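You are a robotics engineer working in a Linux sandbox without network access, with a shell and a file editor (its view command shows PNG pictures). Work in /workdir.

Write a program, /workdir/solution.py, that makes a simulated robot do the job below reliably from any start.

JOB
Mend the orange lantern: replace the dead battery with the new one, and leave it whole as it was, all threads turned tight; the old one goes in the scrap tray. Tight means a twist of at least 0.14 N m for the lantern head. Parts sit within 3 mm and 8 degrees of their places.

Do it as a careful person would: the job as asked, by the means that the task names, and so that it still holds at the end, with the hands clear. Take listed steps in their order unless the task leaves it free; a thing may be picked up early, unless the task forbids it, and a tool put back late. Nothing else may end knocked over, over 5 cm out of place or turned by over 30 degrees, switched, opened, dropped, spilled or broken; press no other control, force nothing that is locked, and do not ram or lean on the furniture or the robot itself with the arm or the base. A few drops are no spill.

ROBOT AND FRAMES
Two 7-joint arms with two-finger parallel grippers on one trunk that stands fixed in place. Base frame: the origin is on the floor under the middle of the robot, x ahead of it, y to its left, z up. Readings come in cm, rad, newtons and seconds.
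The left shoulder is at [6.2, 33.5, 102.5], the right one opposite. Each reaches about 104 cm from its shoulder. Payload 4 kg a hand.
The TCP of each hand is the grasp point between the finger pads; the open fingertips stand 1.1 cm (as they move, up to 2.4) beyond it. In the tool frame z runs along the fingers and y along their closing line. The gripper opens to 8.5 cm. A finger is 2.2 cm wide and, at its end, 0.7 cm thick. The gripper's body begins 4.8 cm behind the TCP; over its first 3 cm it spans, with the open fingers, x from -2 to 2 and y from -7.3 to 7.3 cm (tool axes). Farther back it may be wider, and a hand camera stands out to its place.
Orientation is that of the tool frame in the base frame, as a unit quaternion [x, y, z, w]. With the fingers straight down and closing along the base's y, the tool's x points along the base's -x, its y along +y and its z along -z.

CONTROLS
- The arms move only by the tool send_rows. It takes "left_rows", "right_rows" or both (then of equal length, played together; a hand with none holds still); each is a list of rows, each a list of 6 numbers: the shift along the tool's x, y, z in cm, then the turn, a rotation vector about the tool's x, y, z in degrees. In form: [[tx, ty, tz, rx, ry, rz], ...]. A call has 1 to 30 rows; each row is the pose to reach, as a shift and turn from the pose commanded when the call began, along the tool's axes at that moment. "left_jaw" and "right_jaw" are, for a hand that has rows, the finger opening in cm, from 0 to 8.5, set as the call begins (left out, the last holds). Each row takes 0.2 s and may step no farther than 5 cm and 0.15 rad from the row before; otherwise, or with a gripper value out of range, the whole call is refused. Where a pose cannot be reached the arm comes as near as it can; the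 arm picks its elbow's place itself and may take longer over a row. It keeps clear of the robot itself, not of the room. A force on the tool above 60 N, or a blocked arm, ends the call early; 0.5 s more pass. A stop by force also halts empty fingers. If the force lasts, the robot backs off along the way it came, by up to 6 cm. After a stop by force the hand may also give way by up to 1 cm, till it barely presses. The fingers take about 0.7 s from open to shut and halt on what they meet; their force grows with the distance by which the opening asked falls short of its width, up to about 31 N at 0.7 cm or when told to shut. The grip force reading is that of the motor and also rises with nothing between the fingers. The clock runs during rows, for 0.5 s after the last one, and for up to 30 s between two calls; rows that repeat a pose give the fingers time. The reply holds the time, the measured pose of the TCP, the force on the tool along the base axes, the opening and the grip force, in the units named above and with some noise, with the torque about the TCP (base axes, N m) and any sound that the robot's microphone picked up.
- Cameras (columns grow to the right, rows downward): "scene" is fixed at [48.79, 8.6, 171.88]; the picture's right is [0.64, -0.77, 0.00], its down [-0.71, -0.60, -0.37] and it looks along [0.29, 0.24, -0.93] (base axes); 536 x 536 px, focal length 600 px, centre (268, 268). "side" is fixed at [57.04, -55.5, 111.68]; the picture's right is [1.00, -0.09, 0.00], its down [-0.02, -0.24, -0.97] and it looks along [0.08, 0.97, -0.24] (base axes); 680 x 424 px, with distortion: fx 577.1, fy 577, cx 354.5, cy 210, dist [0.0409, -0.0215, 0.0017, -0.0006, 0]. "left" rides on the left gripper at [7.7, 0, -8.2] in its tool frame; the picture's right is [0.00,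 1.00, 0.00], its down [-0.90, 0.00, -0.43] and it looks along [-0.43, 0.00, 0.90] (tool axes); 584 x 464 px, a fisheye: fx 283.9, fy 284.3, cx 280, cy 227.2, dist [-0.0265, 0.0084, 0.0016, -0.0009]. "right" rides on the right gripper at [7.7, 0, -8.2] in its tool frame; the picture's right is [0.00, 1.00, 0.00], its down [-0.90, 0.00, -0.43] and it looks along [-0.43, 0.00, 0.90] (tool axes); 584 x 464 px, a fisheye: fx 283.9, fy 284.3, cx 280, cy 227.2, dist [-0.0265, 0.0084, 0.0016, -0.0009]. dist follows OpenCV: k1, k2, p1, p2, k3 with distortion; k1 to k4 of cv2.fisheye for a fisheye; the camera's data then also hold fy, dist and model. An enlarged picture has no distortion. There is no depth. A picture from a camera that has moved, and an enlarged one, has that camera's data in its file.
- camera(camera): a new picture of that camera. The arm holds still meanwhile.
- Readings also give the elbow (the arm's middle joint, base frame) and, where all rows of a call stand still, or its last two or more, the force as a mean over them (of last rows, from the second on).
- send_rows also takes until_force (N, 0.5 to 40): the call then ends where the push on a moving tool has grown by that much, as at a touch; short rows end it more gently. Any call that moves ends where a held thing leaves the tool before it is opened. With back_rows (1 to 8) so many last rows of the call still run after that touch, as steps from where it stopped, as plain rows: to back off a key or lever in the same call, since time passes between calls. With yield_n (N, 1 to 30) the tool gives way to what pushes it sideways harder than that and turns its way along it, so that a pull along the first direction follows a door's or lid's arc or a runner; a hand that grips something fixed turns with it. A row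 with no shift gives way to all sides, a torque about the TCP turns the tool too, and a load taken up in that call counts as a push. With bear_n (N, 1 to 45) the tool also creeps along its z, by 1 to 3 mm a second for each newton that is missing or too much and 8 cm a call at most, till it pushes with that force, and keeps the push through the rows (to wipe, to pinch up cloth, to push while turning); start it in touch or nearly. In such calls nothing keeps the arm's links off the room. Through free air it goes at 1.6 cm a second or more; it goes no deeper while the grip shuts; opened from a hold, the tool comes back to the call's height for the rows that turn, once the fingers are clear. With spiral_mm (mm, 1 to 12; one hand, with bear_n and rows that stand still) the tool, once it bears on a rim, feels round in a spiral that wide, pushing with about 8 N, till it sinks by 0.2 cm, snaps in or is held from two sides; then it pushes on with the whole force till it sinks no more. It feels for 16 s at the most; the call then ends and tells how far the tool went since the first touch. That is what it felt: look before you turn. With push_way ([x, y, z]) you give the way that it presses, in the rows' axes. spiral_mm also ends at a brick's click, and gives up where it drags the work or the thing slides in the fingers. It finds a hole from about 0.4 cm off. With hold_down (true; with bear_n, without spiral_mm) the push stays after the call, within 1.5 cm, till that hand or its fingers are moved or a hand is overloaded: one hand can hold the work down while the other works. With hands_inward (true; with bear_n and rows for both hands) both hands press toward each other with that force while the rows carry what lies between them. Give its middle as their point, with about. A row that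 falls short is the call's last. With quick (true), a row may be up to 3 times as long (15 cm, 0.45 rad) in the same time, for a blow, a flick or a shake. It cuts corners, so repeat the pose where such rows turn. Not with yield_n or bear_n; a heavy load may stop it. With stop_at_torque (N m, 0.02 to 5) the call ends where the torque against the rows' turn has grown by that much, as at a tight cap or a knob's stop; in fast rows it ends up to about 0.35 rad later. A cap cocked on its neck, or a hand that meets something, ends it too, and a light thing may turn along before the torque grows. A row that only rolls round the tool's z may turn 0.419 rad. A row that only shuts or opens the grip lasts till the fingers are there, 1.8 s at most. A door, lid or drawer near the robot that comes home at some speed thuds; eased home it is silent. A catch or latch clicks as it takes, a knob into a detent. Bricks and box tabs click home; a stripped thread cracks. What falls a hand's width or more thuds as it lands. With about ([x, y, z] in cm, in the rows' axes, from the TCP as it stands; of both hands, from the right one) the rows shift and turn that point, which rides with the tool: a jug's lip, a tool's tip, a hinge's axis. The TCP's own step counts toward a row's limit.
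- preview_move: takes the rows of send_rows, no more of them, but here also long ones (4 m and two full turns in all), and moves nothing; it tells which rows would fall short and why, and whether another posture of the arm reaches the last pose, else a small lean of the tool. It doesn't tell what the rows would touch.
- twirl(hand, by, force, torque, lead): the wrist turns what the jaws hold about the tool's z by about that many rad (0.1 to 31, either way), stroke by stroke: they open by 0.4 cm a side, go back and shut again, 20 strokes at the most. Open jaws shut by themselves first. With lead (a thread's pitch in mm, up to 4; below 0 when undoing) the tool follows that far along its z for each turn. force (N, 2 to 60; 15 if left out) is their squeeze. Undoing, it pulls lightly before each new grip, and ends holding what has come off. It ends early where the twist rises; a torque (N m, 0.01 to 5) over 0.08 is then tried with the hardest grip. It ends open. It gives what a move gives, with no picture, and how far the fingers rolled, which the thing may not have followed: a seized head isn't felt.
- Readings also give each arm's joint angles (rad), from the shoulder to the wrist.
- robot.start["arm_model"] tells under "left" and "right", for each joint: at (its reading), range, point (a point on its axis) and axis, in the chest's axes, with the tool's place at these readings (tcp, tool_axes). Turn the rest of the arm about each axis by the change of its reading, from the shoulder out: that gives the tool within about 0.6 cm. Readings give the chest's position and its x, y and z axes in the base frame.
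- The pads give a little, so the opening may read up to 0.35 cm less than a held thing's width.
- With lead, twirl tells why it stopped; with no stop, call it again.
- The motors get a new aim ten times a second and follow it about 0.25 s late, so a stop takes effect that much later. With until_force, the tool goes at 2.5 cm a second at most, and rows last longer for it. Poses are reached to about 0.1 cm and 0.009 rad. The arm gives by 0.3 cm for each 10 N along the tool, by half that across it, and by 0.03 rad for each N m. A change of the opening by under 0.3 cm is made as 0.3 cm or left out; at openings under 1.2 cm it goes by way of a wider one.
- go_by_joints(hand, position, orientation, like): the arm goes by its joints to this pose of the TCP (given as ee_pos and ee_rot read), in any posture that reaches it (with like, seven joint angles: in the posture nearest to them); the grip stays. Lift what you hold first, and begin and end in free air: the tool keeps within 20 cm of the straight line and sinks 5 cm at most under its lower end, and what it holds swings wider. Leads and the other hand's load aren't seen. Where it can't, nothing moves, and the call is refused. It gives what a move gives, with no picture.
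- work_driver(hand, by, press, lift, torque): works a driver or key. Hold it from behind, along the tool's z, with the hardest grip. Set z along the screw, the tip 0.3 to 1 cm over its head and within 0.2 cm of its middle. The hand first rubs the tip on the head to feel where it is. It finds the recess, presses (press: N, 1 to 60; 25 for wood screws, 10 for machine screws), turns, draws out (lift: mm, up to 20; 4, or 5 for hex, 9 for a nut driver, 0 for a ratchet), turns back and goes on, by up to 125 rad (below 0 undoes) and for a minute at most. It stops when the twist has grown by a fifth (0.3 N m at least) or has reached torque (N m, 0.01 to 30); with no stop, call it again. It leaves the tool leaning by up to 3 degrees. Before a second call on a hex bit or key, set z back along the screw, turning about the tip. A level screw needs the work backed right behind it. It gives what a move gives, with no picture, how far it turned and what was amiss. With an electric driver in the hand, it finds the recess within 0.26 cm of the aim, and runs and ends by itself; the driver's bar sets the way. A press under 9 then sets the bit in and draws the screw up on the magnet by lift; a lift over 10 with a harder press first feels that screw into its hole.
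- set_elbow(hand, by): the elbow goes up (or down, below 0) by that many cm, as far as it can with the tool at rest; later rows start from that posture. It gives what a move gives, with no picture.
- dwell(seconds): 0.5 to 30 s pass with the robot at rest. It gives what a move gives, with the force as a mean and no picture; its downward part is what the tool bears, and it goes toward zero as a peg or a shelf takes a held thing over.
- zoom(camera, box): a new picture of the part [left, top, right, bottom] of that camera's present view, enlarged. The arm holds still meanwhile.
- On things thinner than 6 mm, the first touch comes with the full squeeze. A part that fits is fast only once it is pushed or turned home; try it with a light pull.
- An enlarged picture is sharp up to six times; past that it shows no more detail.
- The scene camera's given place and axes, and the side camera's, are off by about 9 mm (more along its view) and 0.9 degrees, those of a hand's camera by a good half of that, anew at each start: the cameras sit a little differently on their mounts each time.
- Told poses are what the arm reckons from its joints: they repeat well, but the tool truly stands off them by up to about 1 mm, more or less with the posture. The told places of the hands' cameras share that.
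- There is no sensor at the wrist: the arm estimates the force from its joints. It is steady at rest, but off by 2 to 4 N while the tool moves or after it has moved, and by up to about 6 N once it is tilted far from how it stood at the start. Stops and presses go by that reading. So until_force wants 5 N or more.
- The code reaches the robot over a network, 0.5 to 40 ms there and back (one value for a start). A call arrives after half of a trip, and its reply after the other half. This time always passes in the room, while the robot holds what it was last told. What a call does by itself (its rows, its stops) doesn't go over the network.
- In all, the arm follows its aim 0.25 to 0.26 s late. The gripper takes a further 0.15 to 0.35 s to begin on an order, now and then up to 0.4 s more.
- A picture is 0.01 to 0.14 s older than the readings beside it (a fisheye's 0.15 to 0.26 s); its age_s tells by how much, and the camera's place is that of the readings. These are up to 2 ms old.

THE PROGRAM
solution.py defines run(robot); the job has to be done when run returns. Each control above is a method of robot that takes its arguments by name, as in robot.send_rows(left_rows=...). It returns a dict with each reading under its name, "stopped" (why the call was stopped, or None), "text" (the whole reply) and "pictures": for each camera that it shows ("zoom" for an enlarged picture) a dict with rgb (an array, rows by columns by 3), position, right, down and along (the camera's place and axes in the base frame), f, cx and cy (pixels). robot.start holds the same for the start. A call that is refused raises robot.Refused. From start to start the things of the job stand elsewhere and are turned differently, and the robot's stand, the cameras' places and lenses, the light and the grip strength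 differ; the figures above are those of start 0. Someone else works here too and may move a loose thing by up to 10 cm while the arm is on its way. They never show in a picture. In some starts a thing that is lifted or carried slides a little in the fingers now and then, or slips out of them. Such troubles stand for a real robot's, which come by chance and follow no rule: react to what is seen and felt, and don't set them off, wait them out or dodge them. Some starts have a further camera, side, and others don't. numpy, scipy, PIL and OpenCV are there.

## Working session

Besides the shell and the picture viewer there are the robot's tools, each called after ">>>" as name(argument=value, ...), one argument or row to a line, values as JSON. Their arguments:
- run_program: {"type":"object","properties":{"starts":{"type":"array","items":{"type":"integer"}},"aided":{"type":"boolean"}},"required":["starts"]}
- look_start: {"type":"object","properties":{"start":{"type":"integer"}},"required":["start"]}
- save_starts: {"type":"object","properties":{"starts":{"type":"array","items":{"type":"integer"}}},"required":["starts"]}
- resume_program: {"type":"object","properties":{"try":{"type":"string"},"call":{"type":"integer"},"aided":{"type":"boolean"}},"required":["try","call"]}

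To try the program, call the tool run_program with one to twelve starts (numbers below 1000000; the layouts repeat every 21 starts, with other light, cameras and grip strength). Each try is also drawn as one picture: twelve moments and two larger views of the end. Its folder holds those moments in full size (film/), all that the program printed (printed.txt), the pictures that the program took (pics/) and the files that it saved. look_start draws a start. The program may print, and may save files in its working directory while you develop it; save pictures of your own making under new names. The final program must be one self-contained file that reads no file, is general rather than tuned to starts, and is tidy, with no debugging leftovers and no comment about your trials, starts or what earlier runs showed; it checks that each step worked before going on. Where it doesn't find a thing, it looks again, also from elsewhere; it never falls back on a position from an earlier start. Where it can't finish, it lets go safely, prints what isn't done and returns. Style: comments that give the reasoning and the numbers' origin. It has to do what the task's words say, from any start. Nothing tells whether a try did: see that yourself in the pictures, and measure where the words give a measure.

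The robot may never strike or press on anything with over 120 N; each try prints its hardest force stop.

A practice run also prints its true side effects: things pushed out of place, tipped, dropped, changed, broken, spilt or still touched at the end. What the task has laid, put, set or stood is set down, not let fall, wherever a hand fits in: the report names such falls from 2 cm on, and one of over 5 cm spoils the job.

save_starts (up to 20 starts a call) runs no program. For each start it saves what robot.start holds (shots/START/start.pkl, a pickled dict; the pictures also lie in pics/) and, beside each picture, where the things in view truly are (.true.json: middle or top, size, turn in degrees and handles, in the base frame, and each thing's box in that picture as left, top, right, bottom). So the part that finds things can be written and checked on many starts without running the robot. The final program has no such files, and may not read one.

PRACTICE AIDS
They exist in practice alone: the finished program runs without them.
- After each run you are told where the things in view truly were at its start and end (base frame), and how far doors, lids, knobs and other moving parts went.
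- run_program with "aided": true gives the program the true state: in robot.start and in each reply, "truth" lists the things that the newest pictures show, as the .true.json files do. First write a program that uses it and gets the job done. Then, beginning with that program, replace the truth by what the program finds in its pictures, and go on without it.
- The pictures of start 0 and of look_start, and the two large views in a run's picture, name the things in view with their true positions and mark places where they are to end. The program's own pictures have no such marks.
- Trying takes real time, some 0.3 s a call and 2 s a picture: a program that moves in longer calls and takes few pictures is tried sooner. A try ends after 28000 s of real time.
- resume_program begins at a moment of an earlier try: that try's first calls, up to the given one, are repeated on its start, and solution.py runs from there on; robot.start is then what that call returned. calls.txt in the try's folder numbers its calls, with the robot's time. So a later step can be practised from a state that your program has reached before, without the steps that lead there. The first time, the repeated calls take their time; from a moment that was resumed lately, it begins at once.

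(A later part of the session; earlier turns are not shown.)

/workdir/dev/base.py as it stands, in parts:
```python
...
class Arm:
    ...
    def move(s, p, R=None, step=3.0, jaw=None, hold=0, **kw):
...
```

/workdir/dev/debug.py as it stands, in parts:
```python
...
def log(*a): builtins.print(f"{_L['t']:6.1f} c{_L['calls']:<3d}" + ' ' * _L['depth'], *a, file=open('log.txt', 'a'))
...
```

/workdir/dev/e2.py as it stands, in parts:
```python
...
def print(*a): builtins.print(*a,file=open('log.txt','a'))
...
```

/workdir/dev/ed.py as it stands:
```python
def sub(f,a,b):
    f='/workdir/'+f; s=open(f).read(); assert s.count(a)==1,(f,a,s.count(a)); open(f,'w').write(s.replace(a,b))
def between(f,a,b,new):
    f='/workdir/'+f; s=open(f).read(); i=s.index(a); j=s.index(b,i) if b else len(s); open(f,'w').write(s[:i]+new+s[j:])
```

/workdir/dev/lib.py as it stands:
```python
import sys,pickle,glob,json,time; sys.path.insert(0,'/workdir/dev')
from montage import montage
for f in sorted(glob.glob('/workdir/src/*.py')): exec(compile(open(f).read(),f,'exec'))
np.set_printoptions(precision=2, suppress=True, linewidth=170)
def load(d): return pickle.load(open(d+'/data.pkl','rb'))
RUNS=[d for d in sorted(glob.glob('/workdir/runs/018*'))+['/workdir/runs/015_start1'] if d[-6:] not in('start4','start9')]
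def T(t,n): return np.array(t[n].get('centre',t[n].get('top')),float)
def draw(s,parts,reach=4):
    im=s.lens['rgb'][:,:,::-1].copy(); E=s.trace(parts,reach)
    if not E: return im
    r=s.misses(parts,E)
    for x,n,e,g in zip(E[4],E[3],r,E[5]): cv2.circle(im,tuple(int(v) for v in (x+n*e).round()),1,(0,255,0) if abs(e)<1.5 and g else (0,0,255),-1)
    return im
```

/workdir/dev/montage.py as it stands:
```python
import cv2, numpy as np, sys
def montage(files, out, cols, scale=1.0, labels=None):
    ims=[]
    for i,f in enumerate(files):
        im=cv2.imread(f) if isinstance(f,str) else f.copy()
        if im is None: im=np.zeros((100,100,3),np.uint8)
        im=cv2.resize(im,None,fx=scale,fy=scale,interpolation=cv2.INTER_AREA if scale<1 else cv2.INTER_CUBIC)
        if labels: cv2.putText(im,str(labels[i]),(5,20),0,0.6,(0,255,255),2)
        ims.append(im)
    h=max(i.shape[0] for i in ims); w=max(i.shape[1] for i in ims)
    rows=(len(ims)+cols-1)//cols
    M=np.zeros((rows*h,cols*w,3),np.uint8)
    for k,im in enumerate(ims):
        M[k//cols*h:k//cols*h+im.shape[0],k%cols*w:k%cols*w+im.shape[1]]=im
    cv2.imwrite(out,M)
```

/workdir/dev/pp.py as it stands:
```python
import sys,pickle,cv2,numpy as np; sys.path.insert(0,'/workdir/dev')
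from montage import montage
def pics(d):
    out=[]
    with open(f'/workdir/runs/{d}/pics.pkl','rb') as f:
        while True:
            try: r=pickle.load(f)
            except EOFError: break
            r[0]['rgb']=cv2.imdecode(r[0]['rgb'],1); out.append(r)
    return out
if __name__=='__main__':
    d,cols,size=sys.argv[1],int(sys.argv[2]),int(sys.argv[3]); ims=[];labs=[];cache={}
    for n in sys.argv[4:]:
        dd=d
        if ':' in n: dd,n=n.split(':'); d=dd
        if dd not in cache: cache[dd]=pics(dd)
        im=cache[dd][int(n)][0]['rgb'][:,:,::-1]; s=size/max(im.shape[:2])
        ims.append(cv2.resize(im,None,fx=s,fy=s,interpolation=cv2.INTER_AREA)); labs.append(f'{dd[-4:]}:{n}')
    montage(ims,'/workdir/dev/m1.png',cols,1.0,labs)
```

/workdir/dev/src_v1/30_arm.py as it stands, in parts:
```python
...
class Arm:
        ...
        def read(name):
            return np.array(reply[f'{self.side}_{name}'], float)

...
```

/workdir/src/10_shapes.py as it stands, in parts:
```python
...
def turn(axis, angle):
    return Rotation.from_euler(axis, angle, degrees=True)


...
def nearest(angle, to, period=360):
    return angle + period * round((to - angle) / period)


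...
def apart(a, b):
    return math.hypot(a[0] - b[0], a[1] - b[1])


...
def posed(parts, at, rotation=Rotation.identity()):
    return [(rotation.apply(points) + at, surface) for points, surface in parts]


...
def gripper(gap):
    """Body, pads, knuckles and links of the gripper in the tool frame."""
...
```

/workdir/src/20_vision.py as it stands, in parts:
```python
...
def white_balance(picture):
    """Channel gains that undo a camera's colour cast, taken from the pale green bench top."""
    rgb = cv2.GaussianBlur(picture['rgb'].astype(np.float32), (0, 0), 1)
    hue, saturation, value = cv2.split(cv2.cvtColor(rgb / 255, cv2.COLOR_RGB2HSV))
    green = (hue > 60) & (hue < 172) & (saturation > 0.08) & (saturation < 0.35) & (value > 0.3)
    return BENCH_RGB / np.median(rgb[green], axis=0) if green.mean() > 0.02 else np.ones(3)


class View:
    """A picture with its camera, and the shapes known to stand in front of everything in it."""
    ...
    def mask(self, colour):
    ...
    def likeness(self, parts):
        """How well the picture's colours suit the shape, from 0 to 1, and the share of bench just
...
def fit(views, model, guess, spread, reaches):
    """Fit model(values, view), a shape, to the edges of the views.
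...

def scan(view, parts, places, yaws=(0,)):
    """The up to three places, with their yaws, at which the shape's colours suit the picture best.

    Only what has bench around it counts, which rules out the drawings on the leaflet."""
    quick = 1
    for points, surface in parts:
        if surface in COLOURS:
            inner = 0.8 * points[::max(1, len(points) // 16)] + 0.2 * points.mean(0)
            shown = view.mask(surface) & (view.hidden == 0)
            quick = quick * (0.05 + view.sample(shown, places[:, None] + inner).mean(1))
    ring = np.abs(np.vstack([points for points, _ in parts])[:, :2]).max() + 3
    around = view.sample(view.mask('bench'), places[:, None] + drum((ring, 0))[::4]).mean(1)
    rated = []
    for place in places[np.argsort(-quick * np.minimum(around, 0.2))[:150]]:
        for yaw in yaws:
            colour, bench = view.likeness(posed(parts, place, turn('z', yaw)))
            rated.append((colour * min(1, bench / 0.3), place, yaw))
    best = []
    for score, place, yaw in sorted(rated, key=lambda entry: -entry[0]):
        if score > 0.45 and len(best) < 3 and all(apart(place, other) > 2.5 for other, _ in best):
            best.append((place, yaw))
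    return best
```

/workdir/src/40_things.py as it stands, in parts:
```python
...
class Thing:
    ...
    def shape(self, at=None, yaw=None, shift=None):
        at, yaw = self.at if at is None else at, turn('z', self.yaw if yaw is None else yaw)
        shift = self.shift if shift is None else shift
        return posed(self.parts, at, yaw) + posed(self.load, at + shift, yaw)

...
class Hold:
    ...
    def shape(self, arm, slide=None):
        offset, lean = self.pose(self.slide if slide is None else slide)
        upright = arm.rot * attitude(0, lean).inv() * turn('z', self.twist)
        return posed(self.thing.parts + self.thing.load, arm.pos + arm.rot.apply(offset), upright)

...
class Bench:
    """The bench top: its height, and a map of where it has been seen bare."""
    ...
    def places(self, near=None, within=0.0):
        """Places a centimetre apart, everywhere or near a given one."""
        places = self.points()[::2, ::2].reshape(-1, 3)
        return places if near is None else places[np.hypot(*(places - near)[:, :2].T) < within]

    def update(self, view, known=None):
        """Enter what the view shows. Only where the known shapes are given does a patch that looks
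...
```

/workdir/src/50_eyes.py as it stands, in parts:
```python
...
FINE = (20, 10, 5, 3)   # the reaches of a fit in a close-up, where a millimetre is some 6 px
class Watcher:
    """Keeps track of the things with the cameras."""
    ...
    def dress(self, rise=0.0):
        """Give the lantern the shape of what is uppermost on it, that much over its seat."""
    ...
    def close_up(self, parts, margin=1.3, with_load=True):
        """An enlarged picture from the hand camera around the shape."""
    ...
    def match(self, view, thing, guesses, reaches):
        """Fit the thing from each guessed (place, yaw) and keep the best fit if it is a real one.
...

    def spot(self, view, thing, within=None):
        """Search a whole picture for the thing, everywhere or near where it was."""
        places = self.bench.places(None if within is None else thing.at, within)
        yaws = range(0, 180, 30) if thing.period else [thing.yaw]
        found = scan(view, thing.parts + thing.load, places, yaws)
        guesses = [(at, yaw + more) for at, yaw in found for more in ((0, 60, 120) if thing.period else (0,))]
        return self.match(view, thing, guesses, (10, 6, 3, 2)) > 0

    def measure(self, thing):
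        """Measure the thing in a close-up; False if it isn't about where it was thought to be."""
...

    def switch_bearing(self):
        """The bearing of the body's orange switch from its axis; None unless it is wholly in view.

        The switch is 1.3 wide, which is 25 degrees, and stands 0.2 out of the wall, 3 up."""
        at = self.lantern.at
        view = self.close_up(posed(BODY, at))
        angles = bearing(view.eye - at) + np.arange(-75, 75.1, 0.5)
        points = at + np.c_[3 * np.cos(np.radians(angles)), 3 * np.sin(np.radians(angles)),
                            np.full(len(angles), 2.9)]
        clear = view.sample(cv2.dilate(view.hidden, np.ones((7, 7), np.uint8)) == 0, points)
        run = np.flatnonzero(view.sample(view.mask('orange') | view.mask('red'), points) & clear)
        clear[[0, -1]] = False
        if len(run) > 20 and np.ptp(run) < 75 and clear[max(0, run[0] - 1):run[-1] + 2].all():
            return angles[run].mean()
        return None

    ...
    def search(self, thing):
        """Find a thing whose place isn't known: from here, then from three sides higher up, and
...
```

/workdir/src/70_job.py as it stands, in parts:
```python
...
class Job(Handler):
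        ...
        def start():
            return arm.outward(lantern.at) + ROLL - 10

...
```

View /workdir/dev/m1.png

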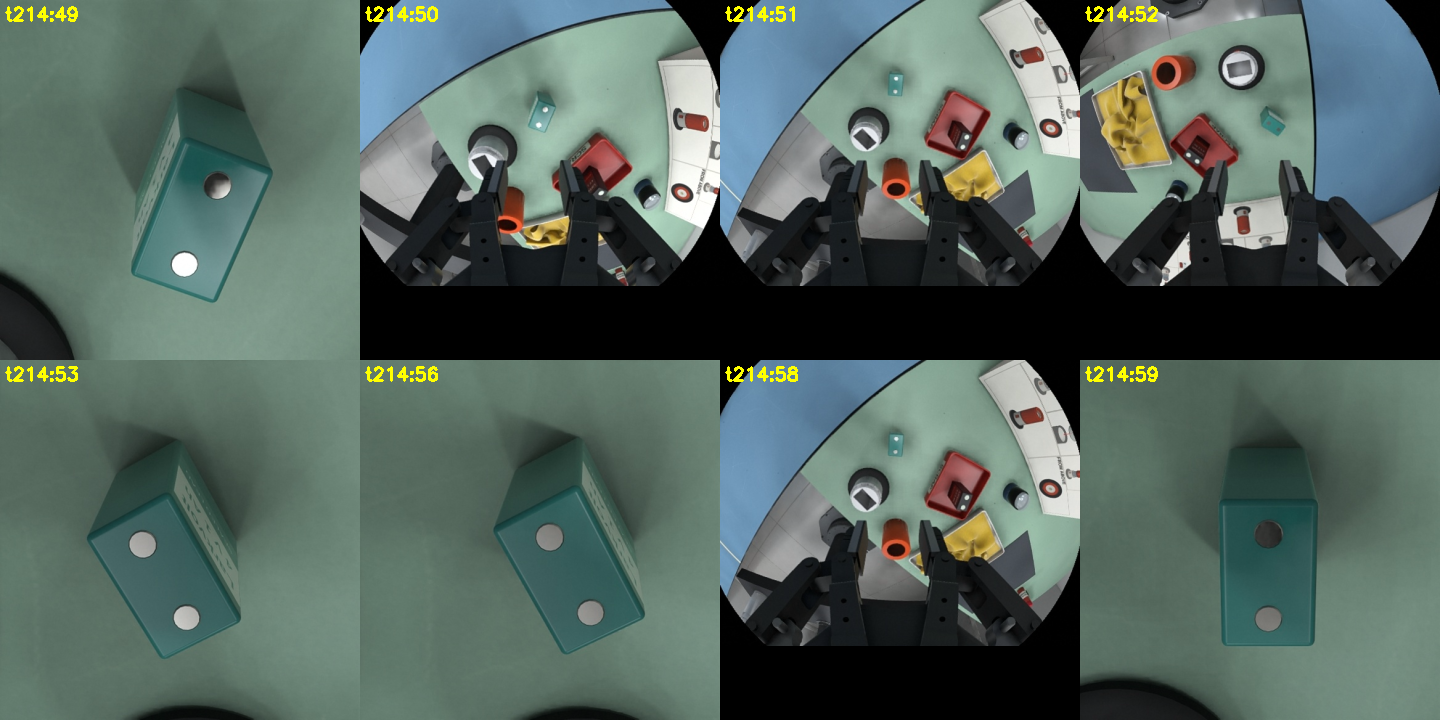

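```bash
cd /workdir; cat > dev/t13.py <<'E'
exec(open('/workdir/dev/lib.py').read())
from pp import pics
P=pics('024_start214')
def mkview(r):
    p,arm,mount,gain,truth=r
    front=posed(gripper(arm[2]),arm[0],arm[1]) if arm and 'scene' not in p.get('name','') else ()
    return View(p,gain,mount,front)
w=Watcher(None); th=w.new; ims=[];labs=[]
for n,at,yaw in ((49,[76.82,-26.05,73.94],22.6),(53,[76.67,-26.93,73.94],-26.9),(50,[76.82,-26.05,73.94],22.6),(51,[76.82,-26.05,73.94],22.6)):
    v=mkview(P[n]); print(v.size, v.lens['f'])
    tr=th.shape(np.array([76.88,-26.52,73.94]),2.0)
    def model(values,_): return th.shape(np.r_[values[:2],73.94],values[2])
    R=FINE if n in(49,53) else (10,6,3,2)
    val,s=fit([v],model,[76.88,-26.52,2],[1,1,10],R); print('true start',val,s,v.likeness(model(val,v)))
    ims.append(draw(v,model(val,v))); labs.append('true')
    for y in (yaw,yaw-20,yaw+20):
        val,s=fit([v],model,[*at[:2],y],[1,1,10],R); print(n,y,val,s,v.likeness(model(val,v)))
        if y==yaw: ims.append(draw(v,model(val,v))); labs.append('guess')
    if n in (50,51): print(scan(v,th.parts,Bench().places(np.array(at),14),range(0,180,30)))
ims=[cv2.resize(i,(400,int(400*i.shape[0]/i.shape[1]))) for i in ims]
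montage(ims,'/workdir/dev/m1.png',4,1.0,labs)
E
python dev/t13.py
```

```text
[584 584] 1412.3
true start [ 76.86 -26.53   2.07] 0.6385135135135135 (np.float64(0.8812454742901431), np.float64(0.9696194671949381))
49 22.6 [ 76.78 -26.15  24.02] 0.19727891156462585 (np.float64(0.72082222413014), np.float64(0.7006888706313594))
49 2.6000000000000014 [ 76.83 -25.96   2.05] 0.13220338983050847 (np.float64(0.6337266469981729), np.float64(0.8040039689488122))
49 42.6 [ 76.68 -25.98  35.33] 0.1598639455782313 (np.float64(0.616284105670584), np.float64(0.7008130358451653))
[584 584] 1418.7
true start [ 76.87 -26.51   1.86] 0.5436241610738255 (np.float64(0.8427233455512796), np.float64(0.938233639111716))
53 -26.9 [ 76.76 -27.03 -28.71] 0.17567567567567569 (np.float64(0.6574060254548438), np.float64(0.6638452616069469))
53 -46.9 [ 76.71 -27.03 -48.85] 0.08108108108108109 (np.float64(0.5668193384198345), np.float64(0.7239019931023976))
53 -6.899999999999999 [ 76.87 -26.64  -5.35] 0.21476510067114093 (np.float64(0.8046816619304631), np.float64(0.9101488735672566))
[584 464] 283.9
true start [ 76.85 -26.52   1.45] 0.7678571428571429 (np.float64(0.8406647116138685), np.float64(0.9986737400530504))
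50 22.6 [ 76.91 -26.32  12.2 ] 0.5614035087719298 (np.float64(0.8048654244123304), np.float64(0.9189985272459499))
50 2.6000000000000014 [ 76.85 -26.51   1.45] 0.7678571428571429 (np.float64(0.8406647116138685), np.float64(0.9986737400530504))
50 42.6 [ 76.66 -25.86  40.02] 0.3157894736842105 (np.float64(0.5729442970690317), np.float64(0.778357689631176))
[(array([ 77., -27.,  74.]), 30)]
[584 464] 283.9
true start [ 76.86 -26.46   2.17] 0.9024390243902439 (np.float64(0.9350503919059997), np.float64(0.909541511771995))
51 22.6 [ 76.84 -26.45   8.9 ] 0.7073170731707317 (np.float64(0.8974918211263055), np.float64(0.8912732474964234))
51 2.6000000000000014 [ 76.86 -26.45   2.33] 0.8780487804878049 (np.float64(0.9351955306949967), np.float64(0.909541511771995))
51 42.6 [ 76.65 -25.9   41.18] 0.4 (np.float64(0.6765641569238854), np.float64(0.87569573283859))
[(array([ 77., -27.,  74.]), 30)]
```

View /workdir/dev/m1.png

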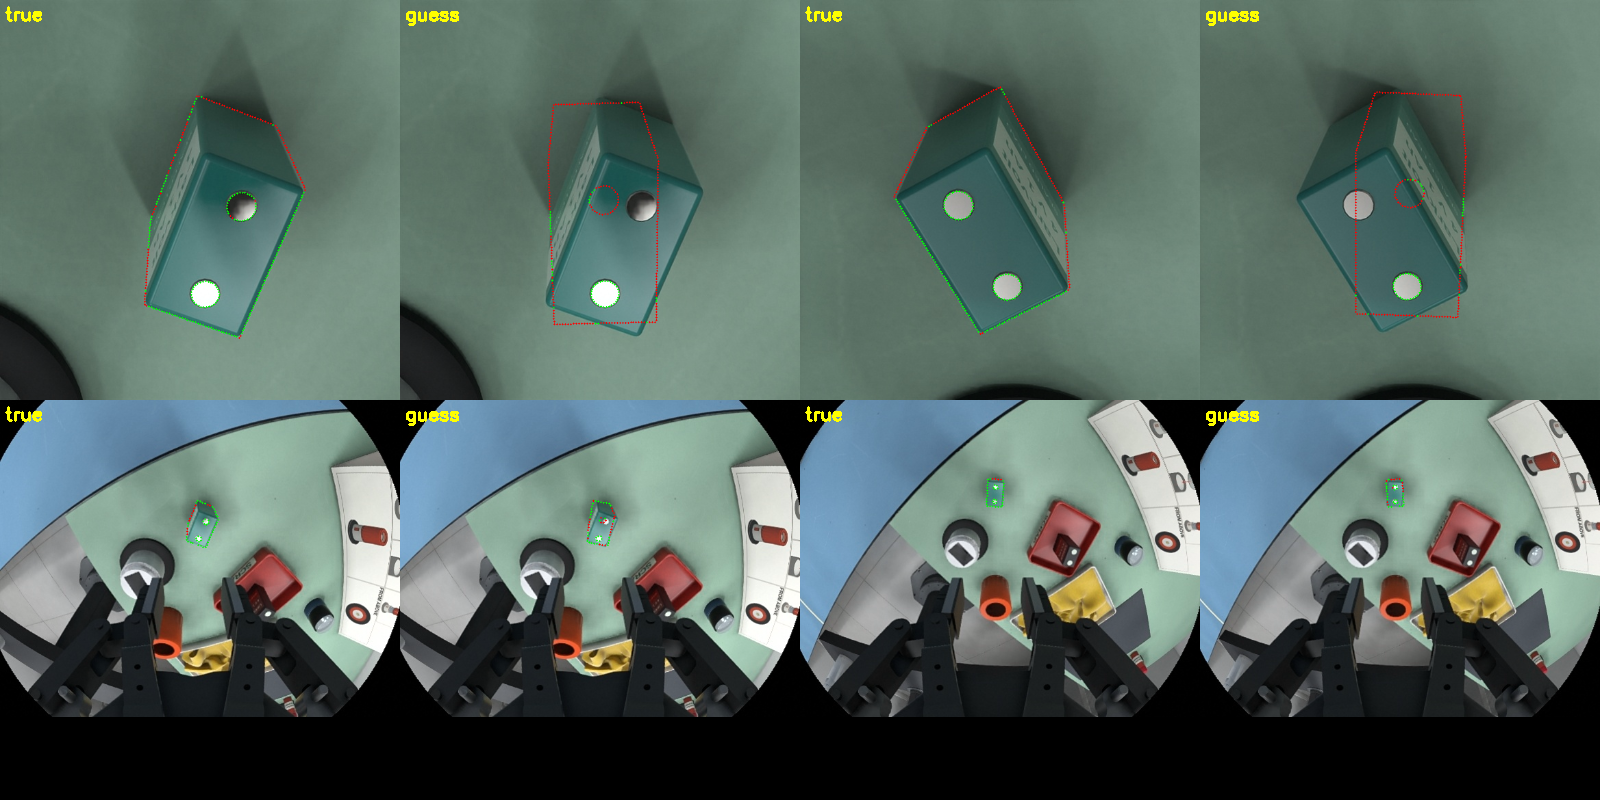

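```bash
cd /workdir; nproc; cat > dev/mkset.py <<'E'
# collects measured close-ups: (name, inside, picture record, at, yaw, shift)
import re,glob,pickle,sys; sys.path.insert(0,'/workdir/dev')
from pp import pics
import numpy as np, cv2
out=[]
for d in sorted(glob.glob('/workdir/runs/02[34]_*')):
    P=pics(d.split('/')[-1]); step=None; holding=False; seen=set()
    for l in open(d+'/log.txt'):
        w=l.split()
        if len(w)>2 and w[2] in('take_head_off','take_stack_off','scrap','put_battery_in','put_stack_on','screw_head_on'): step=w[2]
        if 'take -> True' in l: holding=True
        if ' let_go ' in l or ' regrip ' in l: holding=False
        m=re.search(r'match (.+?) (\d+) q=(\S+) \[(.*?)\] yaw (\S+) (\[.*?\])?.*pic (\d+)',l)
        if not m or holding or float(m[3])<0.55 or step is None: continue
        n=int(m[7]); p=P[n][0]
        if p.get('model')=='fisheye' or n in seen: continue
        name=m[1]
        if name=='lantern':
            if step=='scrap': name='lantern+dead'
            elif step=='take_head_off': name='lantern+head'
            elif step=='take_stack_off': name='lantern+stack'
            else: continue
        seen.add(n)
        r=list(P[n]); r[0]=dict(p); r[0]['rgb']=cv2.imencode('.jpg',p['rgb'],[1,97])[1]
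        out.append((name,d[-4:]+':%d'%n,r,np.array(m[4].split(),float),float(m[5]),np.array(m[6][1:-1].split(),float) if m[6] else np.zeros(3)))
pickle.dump(out,open('/workdir/dev/set.pkl','wb'))
from collections import Counter; print(Counter(o[0] for o in out))
E
python dev/mkset.py
cat > dev/t14.py <<'E'
exec(open('/workdir/dev/lib.py').read())
import multiprocessing as mp
cv2.setNumThreads(1)
S=pickle.load(open('/workdir/dev/set.pkl','rb'))
def setup(name,at,yaw,shift):
    w=Watcher(None)
    th={'new batt':w.new,'head':w.head,'cap with':w.stack,'scrap tr':w.tray,'dead bat':w.dead}.get(name,w.lantern)
    if th is w.lantern:
        w.inside=[{'dead':w.dead,'head':w.head,'stack':w.stack}[name[8:]]]; w.dress(shift[2])
    th.at,th.yaw=at.copy(),yaw
    return w,th
def one(i):
    name,tag,r,at,yaw,shift=S[i]; p,arm,mount,gain,_=r; p=dict(p); p['rgb']=cv2.imdecode(p['rgb'],1)
    v=View(p,gain,mount,posed(gripper(arm[2]),arm[0],arm[1])); rng=np.random.default_rng(i); res=[]
    for d in (0.5,1.0,1.6):
        a=rng.uniform(0,6.28); w,th=setup(name,at+d*np.array([np.cos(a),np.sin(a),0]),yaw+rng.uniform(-90,90),shift)
        w.close_up=lambda *a,**k:v; t=time.time(); ok=w.measure(th)
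        good=ok and apart(th.at+th.shift,at+shift)<0.12 and (not th.period or abs(nearest(th.yaw-yaw,0,180))<2.5)
        res.append((name,d,ok,good,time.time()-t,tag))
    return res
if __name__=='__main__':
    idx=[];cnt={}
    for i,s in enumerate(S):
        cnt[s[0]]=cnt.get(s[0],0)+1
        if s[0]!='lantern+head' or cnt[s[0]]%4==0: idx.append(i)
    R=sum(mp.Pool().map(one,idx),[])
    for name in cnt:
        print(f'{name:14}',*[f"| d={d} n={len(x)} miss={sum(not r[2] for r in x)} wrong={sum(r[2] and not r[3] for r in x)} t={np.mean([r[4] for r in x]):.2f}" for d in (0.5,1.0,1.6) for x in [[r for r in R if r[0]==name and r[1]==d]]])
    print([(r[0],r[1],r[5]) for r in R if r[2] and not r[3]][:20])
E
time OMP_NUM_THREADS=1 OPENBLAS_NUM_THREADS=1 python dev/t14.py
```

```text
2
Counter({'lantern+head': 144, 'lantern+dead': 51, 'scrap tr': 49, 'new batt': 49, 'head': 49, 'lantern+stack': 48, 'cap with': 35})
lantern+head   | d=0.5 n=36 miss=0 wrong=0 t=0.02 | d=1.0 n=36 miss=0 wrong=0 t=0.01 | d=1.6 n=36 miss=1 wrong=0 t=0.05
lantern+stack  | d=0.5 n=48 miss=0 wrong=0 t=0.05 | d=1.0 n=48 miss=0 wrong=1 t=0.09 | d=1.6 n=48 miss=33 wrong=9 t=0.09
scrap tr       | d=0.5 n=49 miss=0 wrong=1 t=0.06 | d=1.0 n=49 miss=0 wrong=1 t=0.05 | d=1.6 n=49 miss=4 wrong=5 t=0.07
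lantern+dead   | d=0.5 n=51 miss=0 wrong=10 t=0.18 | d=1.0 n=51 miss=1 wrong=37 t=0.31 | d=1.6 n=51 miss=51 wrong=0 t=0.31
new batt       | d=0.5 n=49 miss=26 wrong=2 t=0.16 | d=1.0 n=49 miss=43 wrong=0 t=0.17 | d=1.6 n=49 miss=49 wrong=0 t=0.16
head           | d=0.5 n=49 miss=0 wrong=0 t=0.02 | d=1.0 n=49 miss=0 wrong=0 t=0.02 | d=1.6 n=49 miss=0 wrong=0 t=0.06
cap with       | d=0.5 n=35 miss=8 wrong=0 t=0.08 | d=1.0 n=35 miss=10 wrong=0 t=0.07 | d=1.6 n=35 miss=35 wrong=0 t=0.07
[('lantern+stack', 1.6, '1004:21'), ('lantern+dead', 1.0, '1004:32'), ('lantern+dead', 0.5, '1004:33'), ('lantern+dead', 1.0, '1004:33'), ('new batt', 0.5, '1004:41'), ('lantern+stack', 1.6, 't200:22'), ('lantern+dead', 1.0, 't200:32'), ('lantern+dead', 1.0, 't200:33'), ('lantern+stack', 1.6, 't201:22'), ('scrap tr', 1.6, 't201:30'), ('lantern+dead', 1.0, 't201:32'), ('lantern+dead', 1.0, 't201:33'), ('lantern+stack', 1.6, 't202:22'), ('lantern+dead', 0.5, 't202:32'), ('lantern+dead', 1.0, 't202:32'), ('lantern+dead', 1.0, 't202:33'), ('lantern+dead', 1.0, 't203:32'), ('lantern+dead', 0.5, 't203:33'), ('lantern+dead', 1.0, 't203:33'), ('scrap tr', 1.6, 't205:30')]
real	0m51.898s
user	1m41.631s
sys	0m0.731s
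```

```bash
cd /workdir; cp -r src dev/src_v2; cat > /tmp/e.py <<'E'
import sys; sys.path.insert(0,'/workdir/dev')
from ed import *
sub('src/20_vision.py','''def scan(view,''','''def align(view, model, guess, steps):
    """Change the values in ever smaller steps for as long as the colours of model(values) suit the
    picture better. That is rough, but unlike a fit to edges it works from far off."""
    def rated(values):
        return sum(view.likeness(model(values))), values

    best = rated(np.array(guess, float))
    for scale in (1, 0.5, 0.25, 0.125):
        moves = [sign * scale * move for move in np.diag(steps) if move.any() for sign in (1, -1)]
        for _ in range(6):
            better = max((rated(best[1] + move) for move in moves), key=lambda entry: entry[0])
            if better[0] <= best[0]:
                break
            best = better
    return best[1]


def scan(view,''')
between('src/50_eyes.py','    def spot(self','    def switch_bearing','''    def aligned(self, view, thing, at):
        """Guesses (place, yaw) for a thing that is within some 2 cm of that place."""
        def model(values):
            return thing.shape(np.r_[values[:2], at[2]], values[2])

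        found = [align(view, model, [*at[:2], thing.yaw + more], [0.8, 0.8, 24 if thing.period else 0])
                 for more in range(0, thing.period or 1, 60)]
        return [(np.r_[values[:2], at[2]], values[2]) for values in found]

    def spot(self, view, thing, within=None):
        """Search a whole picture for the thing, everywhere or near where it was."""
        places = self.bench.places(None if within is None else thing.at, within)
        yaws = range(0, 180, 30) if thing.period else [thing.yaw]
        guesses = [guess for at in scan(view, thing.parts + thing.load, places, yaws)
                   for guess in self.aligned(view, thing, at)]
        return self.match(view, thing, guesses, (10, 6, 3, 2)) > 0

    def measure(self, thing):
        """Measure the thing in a close-up; False if it isn't about where it was thought to be."""
        view = self.close_up(thing.shape())
        before = thing.at, thing.yaw, thing.shift
        if self.match(view, thing, [before[:2]] + self.aligned(view, thing, thing.at), FINE) > 0.4:
            return True
        thing.at, thing.yaw, thing.shift = before
        return False

''')
between('src/20_vision.py','    best = []\n    for score',None,'''    best = []
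    for score, place in sorted(rated, key=lambda entry: -entry[0]):
        if score > 0.45 and len(best) < 3 and all(apart(place, other) > 2.5 for other in best):
            best.append(place)
    return best


''')
sub('src/20_vision.py','bench / 0.3), place, yaw))','bench / 0.3), place))')
sub('src/20_vision.py','The up to three places, with their yaws, at which','The up to three places at which')
E
python /tmp/e.py; time OMP_NUM_THREADS=1 OPENBLAS_NUM_THREADS=1 python dev/t14.py
```

```text
lantern+head   | d=0.5 n=36 miss=0 wrong=0 t=0.07 | d=1.0 n=36 miss=0 wrong=0 t=0.05 | d=1.6 n=36 miss=0 wrong=0 t=0.05
lantern+stack  | d=0.5 n=48 miss=0 wrong=0 t=0.09 | d=1.0 n=48 miss=0 wrong=0 t=0.07 | d=1.6 n=48 miss=0 wrong=0 t=0.07
scrap tr       | d=0.5 n=49 miss=1 wrong=1 t=0.14 | d=1.0 n=49 miss=1 wrong=1 t=0.13 | d=1.6 n=49 miss=0 wrong=2 t=0.14
lantern+dead   | d=0.5 n=51 miss=0 wrong=0 t=0.33 | d=1.0 n=51 miss=0 wrong=0 t=0.32 | d=1.6 n=51 miss=0 wrong=0 t=0.34
new batt       | d=0.5 n=49 miss=0 wrong=0 t=0.14 | d=1.0 n=49 miss=0 wrong=0 t=0.13 | d=1.6 n=49 miss=1 wrong=0 t=0.13
head           | d=0.5 n=49 miss=0 wrong=0 t=0.04 | d=1.0 n=49 miss=0 wrong=0 t=0.04 | d=1.6 n=49 miss=0 wrong=0 t=0.04
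cap with       | d=0.5 n=35 miss=1 wrong=0 t=0.06 | d=1.0 n=35 miss=2 wrong=0 t=0.05 | d=1.6 n=35 miss=1 wrong=0 t=0.05
[('scrap tr', 1.6, 't204:30'), ('scrap tr', 0.5, 't219:30'), ('scrap tr', 1.0, 't219:30'), ('scrap tr', 1.6, 't219:30')]
real	1m1.404s
user	1m59.370s
sys	0m1.230s
```

```bash
cd /workdir; cat > dev/t15.py <<'E'
exec(open('/workdir/dev/t14.py').read().split("if __name__")[0])
ims=[];labs=[]
for i,s in enumerate(S):
    if s[0] not in ('scrap tr','cap with','new batt'): continue
    res=one(i)
    if all(r[3] for r in res): continue
    name,tag,r,at,yaw,shift=s; p,arm,mount,gain,_=r; p=dict(p); p['rgb']=cv2.imdecode(p['rgb'],1)
    v=View(p,gain,mount,posed(gripper(arm[2]),arm[0],arm[1])); w,th=setup(name,at,yaw,shift)
    al=w.aligned(v,th,at); print(name,tag,[(r[2],r[3]) for r in res],at,yaw,[(a[:2],round(y)) for a,y in al],v.likeness(th.shape()))
    ims.append(draw(v,th.shape())); labs.append(tag)
    col=th.parts[0][1]; m=np.dstack([v.mask('bench')*120,v.mask(col)*255,v.mask('black')*200 if name=='cap with' else v.hidden]).astype(np.uint8); ims.append(m); labs.append('mask')
ims=[cv2.resize(i,(330,int(330*i.shape[0]/i.shape[1]))) for i in ims[:16]]
montage(ims,'/workdir/dev/m1.png',4,1.0,labs)
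E
python dev/t15.py
```

```text
new batt t201:42 [(True, np.True_), (True, np.True_), (False, False)] [64.42 -8.76 73.85] -18.5 [(array([64.42, -8.76]), -18), (array([65.22, -8.46]), 72), (array([65.42, -9.86]), 98)] (np.float64(0.981924759083344), np.float64(0.5893049499871762))
cap with t203:51 [(False, False), (True, True), (True, True)] [54.07 33.02 73.96] 61.2 [(array([54.07, 33.02]), 61)] (np.float64(0.8418974016278327), np.float64(0.6606536693802758))
scrap tr t204:30 [(False, False), (False, False), (True, False)] [91.28 25.95 73.93] 90.0 [(array([89.68, 25.95]), 87), (array([89.68, 25.95]), 87), (array([89.68, 26.65]), 213)] (np.float64(0.69470452184067), np.float64(0.8757102554933047))
cap with t213:53 [(True, True), (False, False), (False, False)] [59.06 27.99 74.07] 5.3 [(array([59.06, 27.99]), 5)] (np.float64(0.8852072440243666), np.float64(0.666981902592099))
scrap tr t219:30 [(True, False), (True, False), (True, False)] [ 68.86 -46.14  73.89] 45.1 [(array([ 68.86, -46.04]), 45), (array([ 69.46, -45.84]), 129), (array([ 69.46, -45.84]), 129)] (np.float64(0.946048737095073), np.float64(0.85690098085007))
cap with t220:51 [(True, True), (False, False), (True, True)] [54.54 40.49 74.  ] -27.0 [(array([54.54, 40.49]), -27)] (np.float64(0.8861005335052635), np.float64(0.7065226959302837))
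```

View /workdir/dev/m1.png

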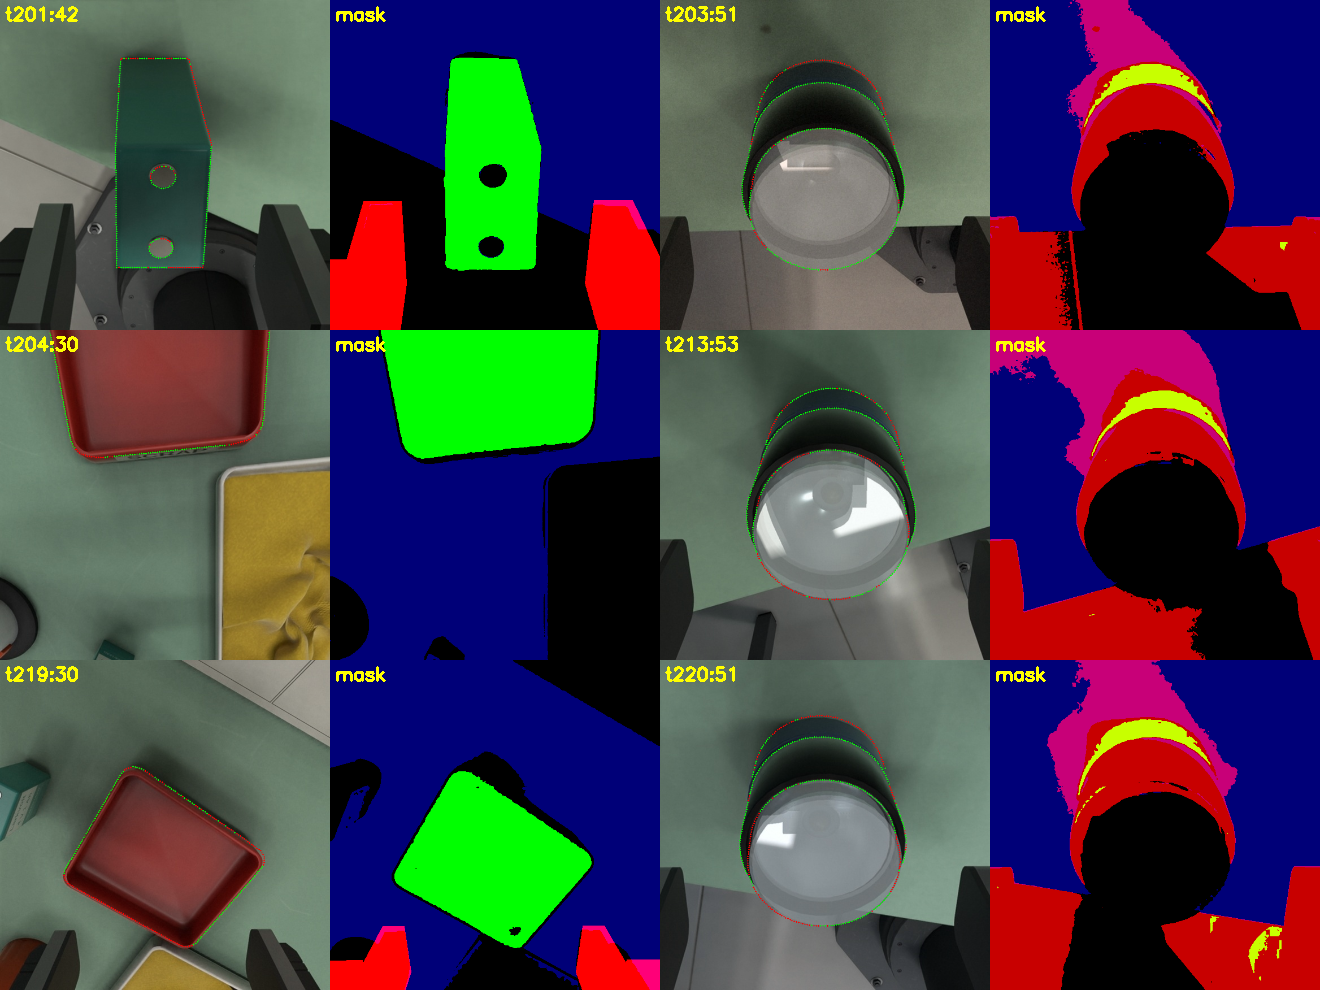

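```bash
cd /workdir; cat > /tmp/a.py <<'E'
import sys,glob; sys.path.insert(0,'/workdir/dev')
import pickle,numpy as np,json
rows={}
for d in glob.glob('/workdir/runs/02[34]_*'):
    n=int(d.split('start')[1]); T={}
    with open(d+'/pics.pkl','rb') as f:
        for k in range(8):
            r=pickle.load(f)
            for a,b in r[4].items(): T.setdefault(a,b)
    rows[n]=T
for d in glob.glob('/workdir/shots/*'):
    n=int(d.split('/')[-1]); T={}
    for f in glob.glob(d+'/**/*.true.json',recursive=True):
        j=json.load(open(f)); j=j if isinstance(j,list) else j.get('things',j)
        for t in j: T.setdefault(t['name'],t)
    rows[n]=T
out={}
for n in sorted(rows,key=lambda n:(n%21,n)):
    T=rows[n]
    def P(k): return np.array(T[k].get('centre',T[k].get('top')))[:2] if k in T else np.full(2,np.nan)
    L=P('lantern body'); sh=np.array([6.2,33.5 if L[1]>0 else -33.5])
    out.setdefault(n%21,[]).append(f"{n}:({L[0]:.0f},{L[1]:.0f}) r={np.linalg.norm(L-sh):.1f} b={np.linalg.norm(P('new battery')-sh):.0f} t={np.linalg.norm(P('scrap tray inside')-sh):.0f}")
for k,v in out.items(): print(k,' | '.join(v))
E
python /tmp/a.py
```

```text
0 0:(69,37) r=62.6 b=54 t=76 | 210:(69,37) r=62.6 b=54 t=76
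1 1:(65,28) r=58.9 b=47 t=76 | 211:(65,28) r=58.9 b=47 t=76
2 2:(65,32) r=58.9 b=70 t=75 | 212:(65,32) r=58.9 b=70 t=75
3 3:(69,33) r=62.6 b=66 t=81 | 213:(69,33) r=62.6 b=66 t=81
4 4:(67,-22) r=61.6 b=71 t=64 | 214:(67,-22) r=61.6 b=71 t=64
5 5:(62,30) r=56.0 b=65 t=76 | 215:(62,30) r=56.0 b=65 t=76
6 6:(72,30) r=66.1 b=79 t=80 | 216:(72,30) r=66.1 b=79 t=80
7 7:(62,34) r=55.8 b=46 t=76 | 217:(62,34) r=55.8 b=46 t=76
8 8:(64,38) r=58.4 b=57 t=75 | 218:(64,38) r=58.4 b=57 t=75
9 9:(69,-25) r=63.7 b=70 t=64 | 219:(69,-25) r=63.7 b=70 t=64
10 10:(64,34) r=57.6 b=49 t=76 | 220:(64,34) r=57.6 b=49 t=76
11 11:(75,28) r=68.7 b=56 t=81 | 200:(75,28) r=68.7 b=56 t=81 | 221:(75,28) r=68.7 b=56 t=81
12 12:(74,-16) r=70.4 b=63 t=73 | 201:(74,-16) r=70.4 b=63 t=73 | 222:(74,-16) r=70.4 b=63 t=73
13 13:(61,32) r=55.2 b=53 t=76 | 202:(61,32) r=55.2 b=53 t=76 | 223:(61,32) r=55.2 b=53 t=76
14 14:(65,32) r=58.6 b=53 t=76 | 203:(65,32) r=58.6 b=53 t=76
15 15:(75,43) r=69.1 b=64 t=85 | 204:(75,43) r=69.1 b=64 t=85
16 16:(62,34) r=56.2 b=65 t=76 | 205:(62,34) r=56.2 b=65 t=76
17 17:(69,36) r=62.6 b=55 t=76 | 206:(69,36) r=62.6 b=55 t=76 | 1004:(69,36) r=62.6 b=55 t=76
18 18:(60,34) r=53.7 b=66 t=76 | 207:(60,34) r=53.7 b=66 t=76
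19 19:(67,45) r=62.1 b=54 t=65 | 208:(67,45) r=62.1 b=54 t=65
```

```bash
cd /workdir; cat > /tmp/a.py <<'E'
import sys,glob; sys.path.insert(0,'/workdir/dev')
import pickle,numpy as np
for d in sorted(glob.glob('/workdir/runs/02[34]_*')):
    last={}; n=0; ev=[]
    with open(d+'/pics.pkl','rb') as f:
        while True:
            try: r=pickle.load(f)
            except EOFError: break
            for k in ('rag dish','scrap tray inside','lantern leaflet','card holder'):
                if k in r[4]:
                    t=r[4][k]; p=np.r_[t.get('centre',t.get('top')),t['yaw']]
                    if k in last and np.abs(p-last[k][0]).max()>0.05: ev.append(f"{k[:8]} pic{last[k][1]}-{n} {np.round(p-last[k][0],1)}")
                    if k not in last or np.abs(p-last[k][0]).max()>0.05: last[k]=(p,n)
            n+=1
    if ev: print(d[-4:],ev)
E
python /tmp/a.py
```

```text
t201 ['rag dish pic0-30 [-0.2 -0.2  0.  -1. ]', 'rag dish pic30-52 [-0.1  0.   0.   0. ]']
t206 ['rag dish pic0-30 [ 0.  -0.3  0.   0. ]', 'rag dish pic30-52 [ 0.  0.  0. -1.]']
t214 ['scrap tr pic0-47 [0.1 0.  0.  0. ]']
```

```bash
cd /workdir; for r in 023_start201 023_start206; do grep -E "free_spot|set_down|take cap|take head" runs/$r/log.txt | cut -c1-120; done; python dev/pp.py 023_start206 3 460 27 28 29 023_start201:27 28 29
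```

```text
  28.7 c21    take head 43.55 0.00
 134.7 c68    free_spot -> [ 71.5  -46.5   73.85]
 134.7 c68    set_down [ 71.5  -46.5   73.85] 268.79
 157.9 c83     take cap with 193.80 0.00
 168.6 c94    free_spot -> [ 72.   -27.    73.85]
 168.6 c94    set_down [ 72.   -27.    73.85] 133.55
 203.4 c120  set_down [ 78.31 -35.46  74.25] 178.06
 259.6 c167     take cap with 133.51 0.00
 292.0 c195    take head 188.36 0.00
  28.6 c21    take head -326.92 0.00
 132.8 c70    free_spot -> [58.   39.5  73.99]
 132.8 c70    set_down [58.   39.5  73.99] -41.84
 154.4 c85     take cap with -177.15 0.00
 165.0 c96    free_spot -> [70.5  22.   73.99]
 165.0 c96    set_down [70.5  22.   73.99] -176.91
 197.2 c120  set_down [80.2  21.18 74.39] -189.05
 250.7 c165     take cap with -177.00 0.00
 282.5 c194    take head -152.95 0.00
```

View /workdir/dev/m1.png

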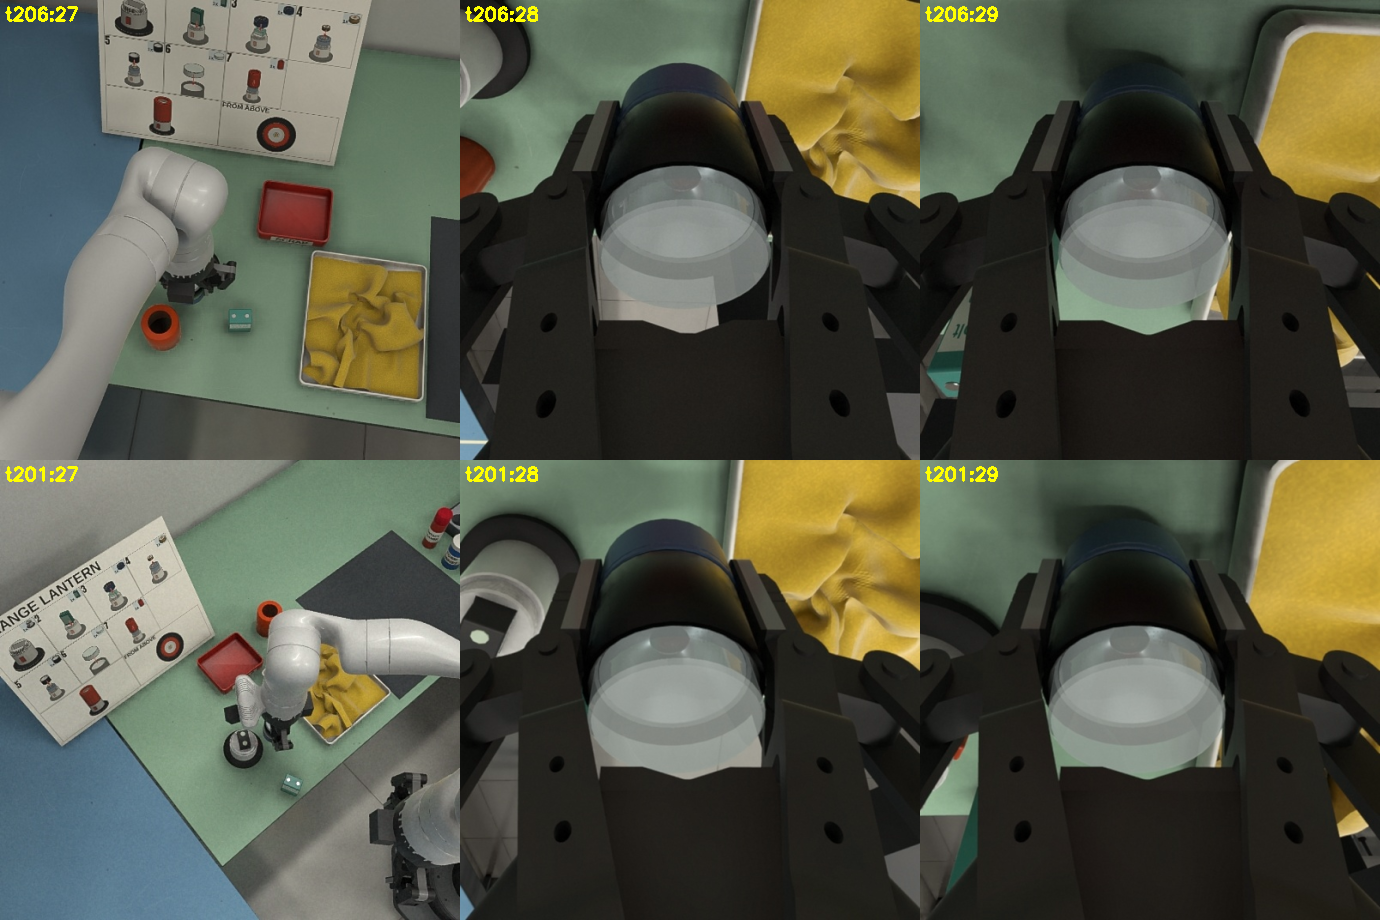

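```bash
cd /workdir; cat > dev/t16.py <<'E'
exec(open('/workdir/dev/lib.py').read())
from pp import pics
ims=[];labs=[]
for run in sys.argv[1:]:
    P=pics(run); T={}
    for r in P[:28]:
        for k,v in r[4].items(): T.setdefault(k,v)
    st=pickle.load(open('/workdir/shots/%d/start.pkl'%(int(run.split('start')[1])%21),'rb'))
    maps={}
    for kind in('hand','scene'):
        b=Bench()
        for n,(p,arm,mount,gain,_) in enumerate(P[:28]):
            if p.get('model')=='fisheye' and kind=='hand': b.update(View(p,gain,mount,posed(gripper(arm[2]),arm[0],arm[1])))
            if p['rgb'].shape[0]==536 and kind=='scene': b.update(View(p,white_balance(p)))
        maps[kind]=b.bare
    im=np.dstack([maps['hand']*255,(maps['hand']&maps['scene'])*255,maps['scene']*255]).astype(np.uint8)
    im=cv2.resize(im,None,fx=4,fy=4,interpolation=cv2.INTER_NEAREST)
    def px(p): return (int((p[1]+80)*8+2),int((p[0]-35)*8+2))
    d=T['rag dish']; print(d)
    c=np.array(d['centre']); s=np.array(d['size'])/2
    cs=[c+turn('z',d['yaw']).apply([a*s[0],bb*s[1],0]) for a,bb in((1,1),(1,-1),(-1,-1),(-1,1))]
    cv2.polylines(im,[np.array([px(q) for q in cs])],True,(0,255,0),1)
    L=np.array(T['lantern body']['centre']); sh=np.array([6.2,np.sign(L[1])*33.5])
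    for r in(42,67.5): cv2.circle(im,px(sh),int(r*8),(0,200,255),1)
    y0=int((L[1]+80-42)*8); ims.append(im[:,max(0,y0):y0+84*8]); labs.append(run)
montage(ims,'/workdir/dev/m1.png',2,1.0,labs)
E
python dev/t16.py 023_start206 023_start201
```

```text
{'name': 'rag dish', 'centre': [64.0, 8.0, 75.1], 'size': [19.0, 22.0, 2.2], 'yaw': -90.0, 'tilt': 0, 'foot_top_z': [74.0, 76.2]}
{'name': 'rag dish', 'centre': [58.0, -32.5, 75.1], 'size': [19.0, 22.0, 2.2], 'yaw': -135.0, 'tilt': 0, 'foot_top_z': [74.0, 76.2]}
```

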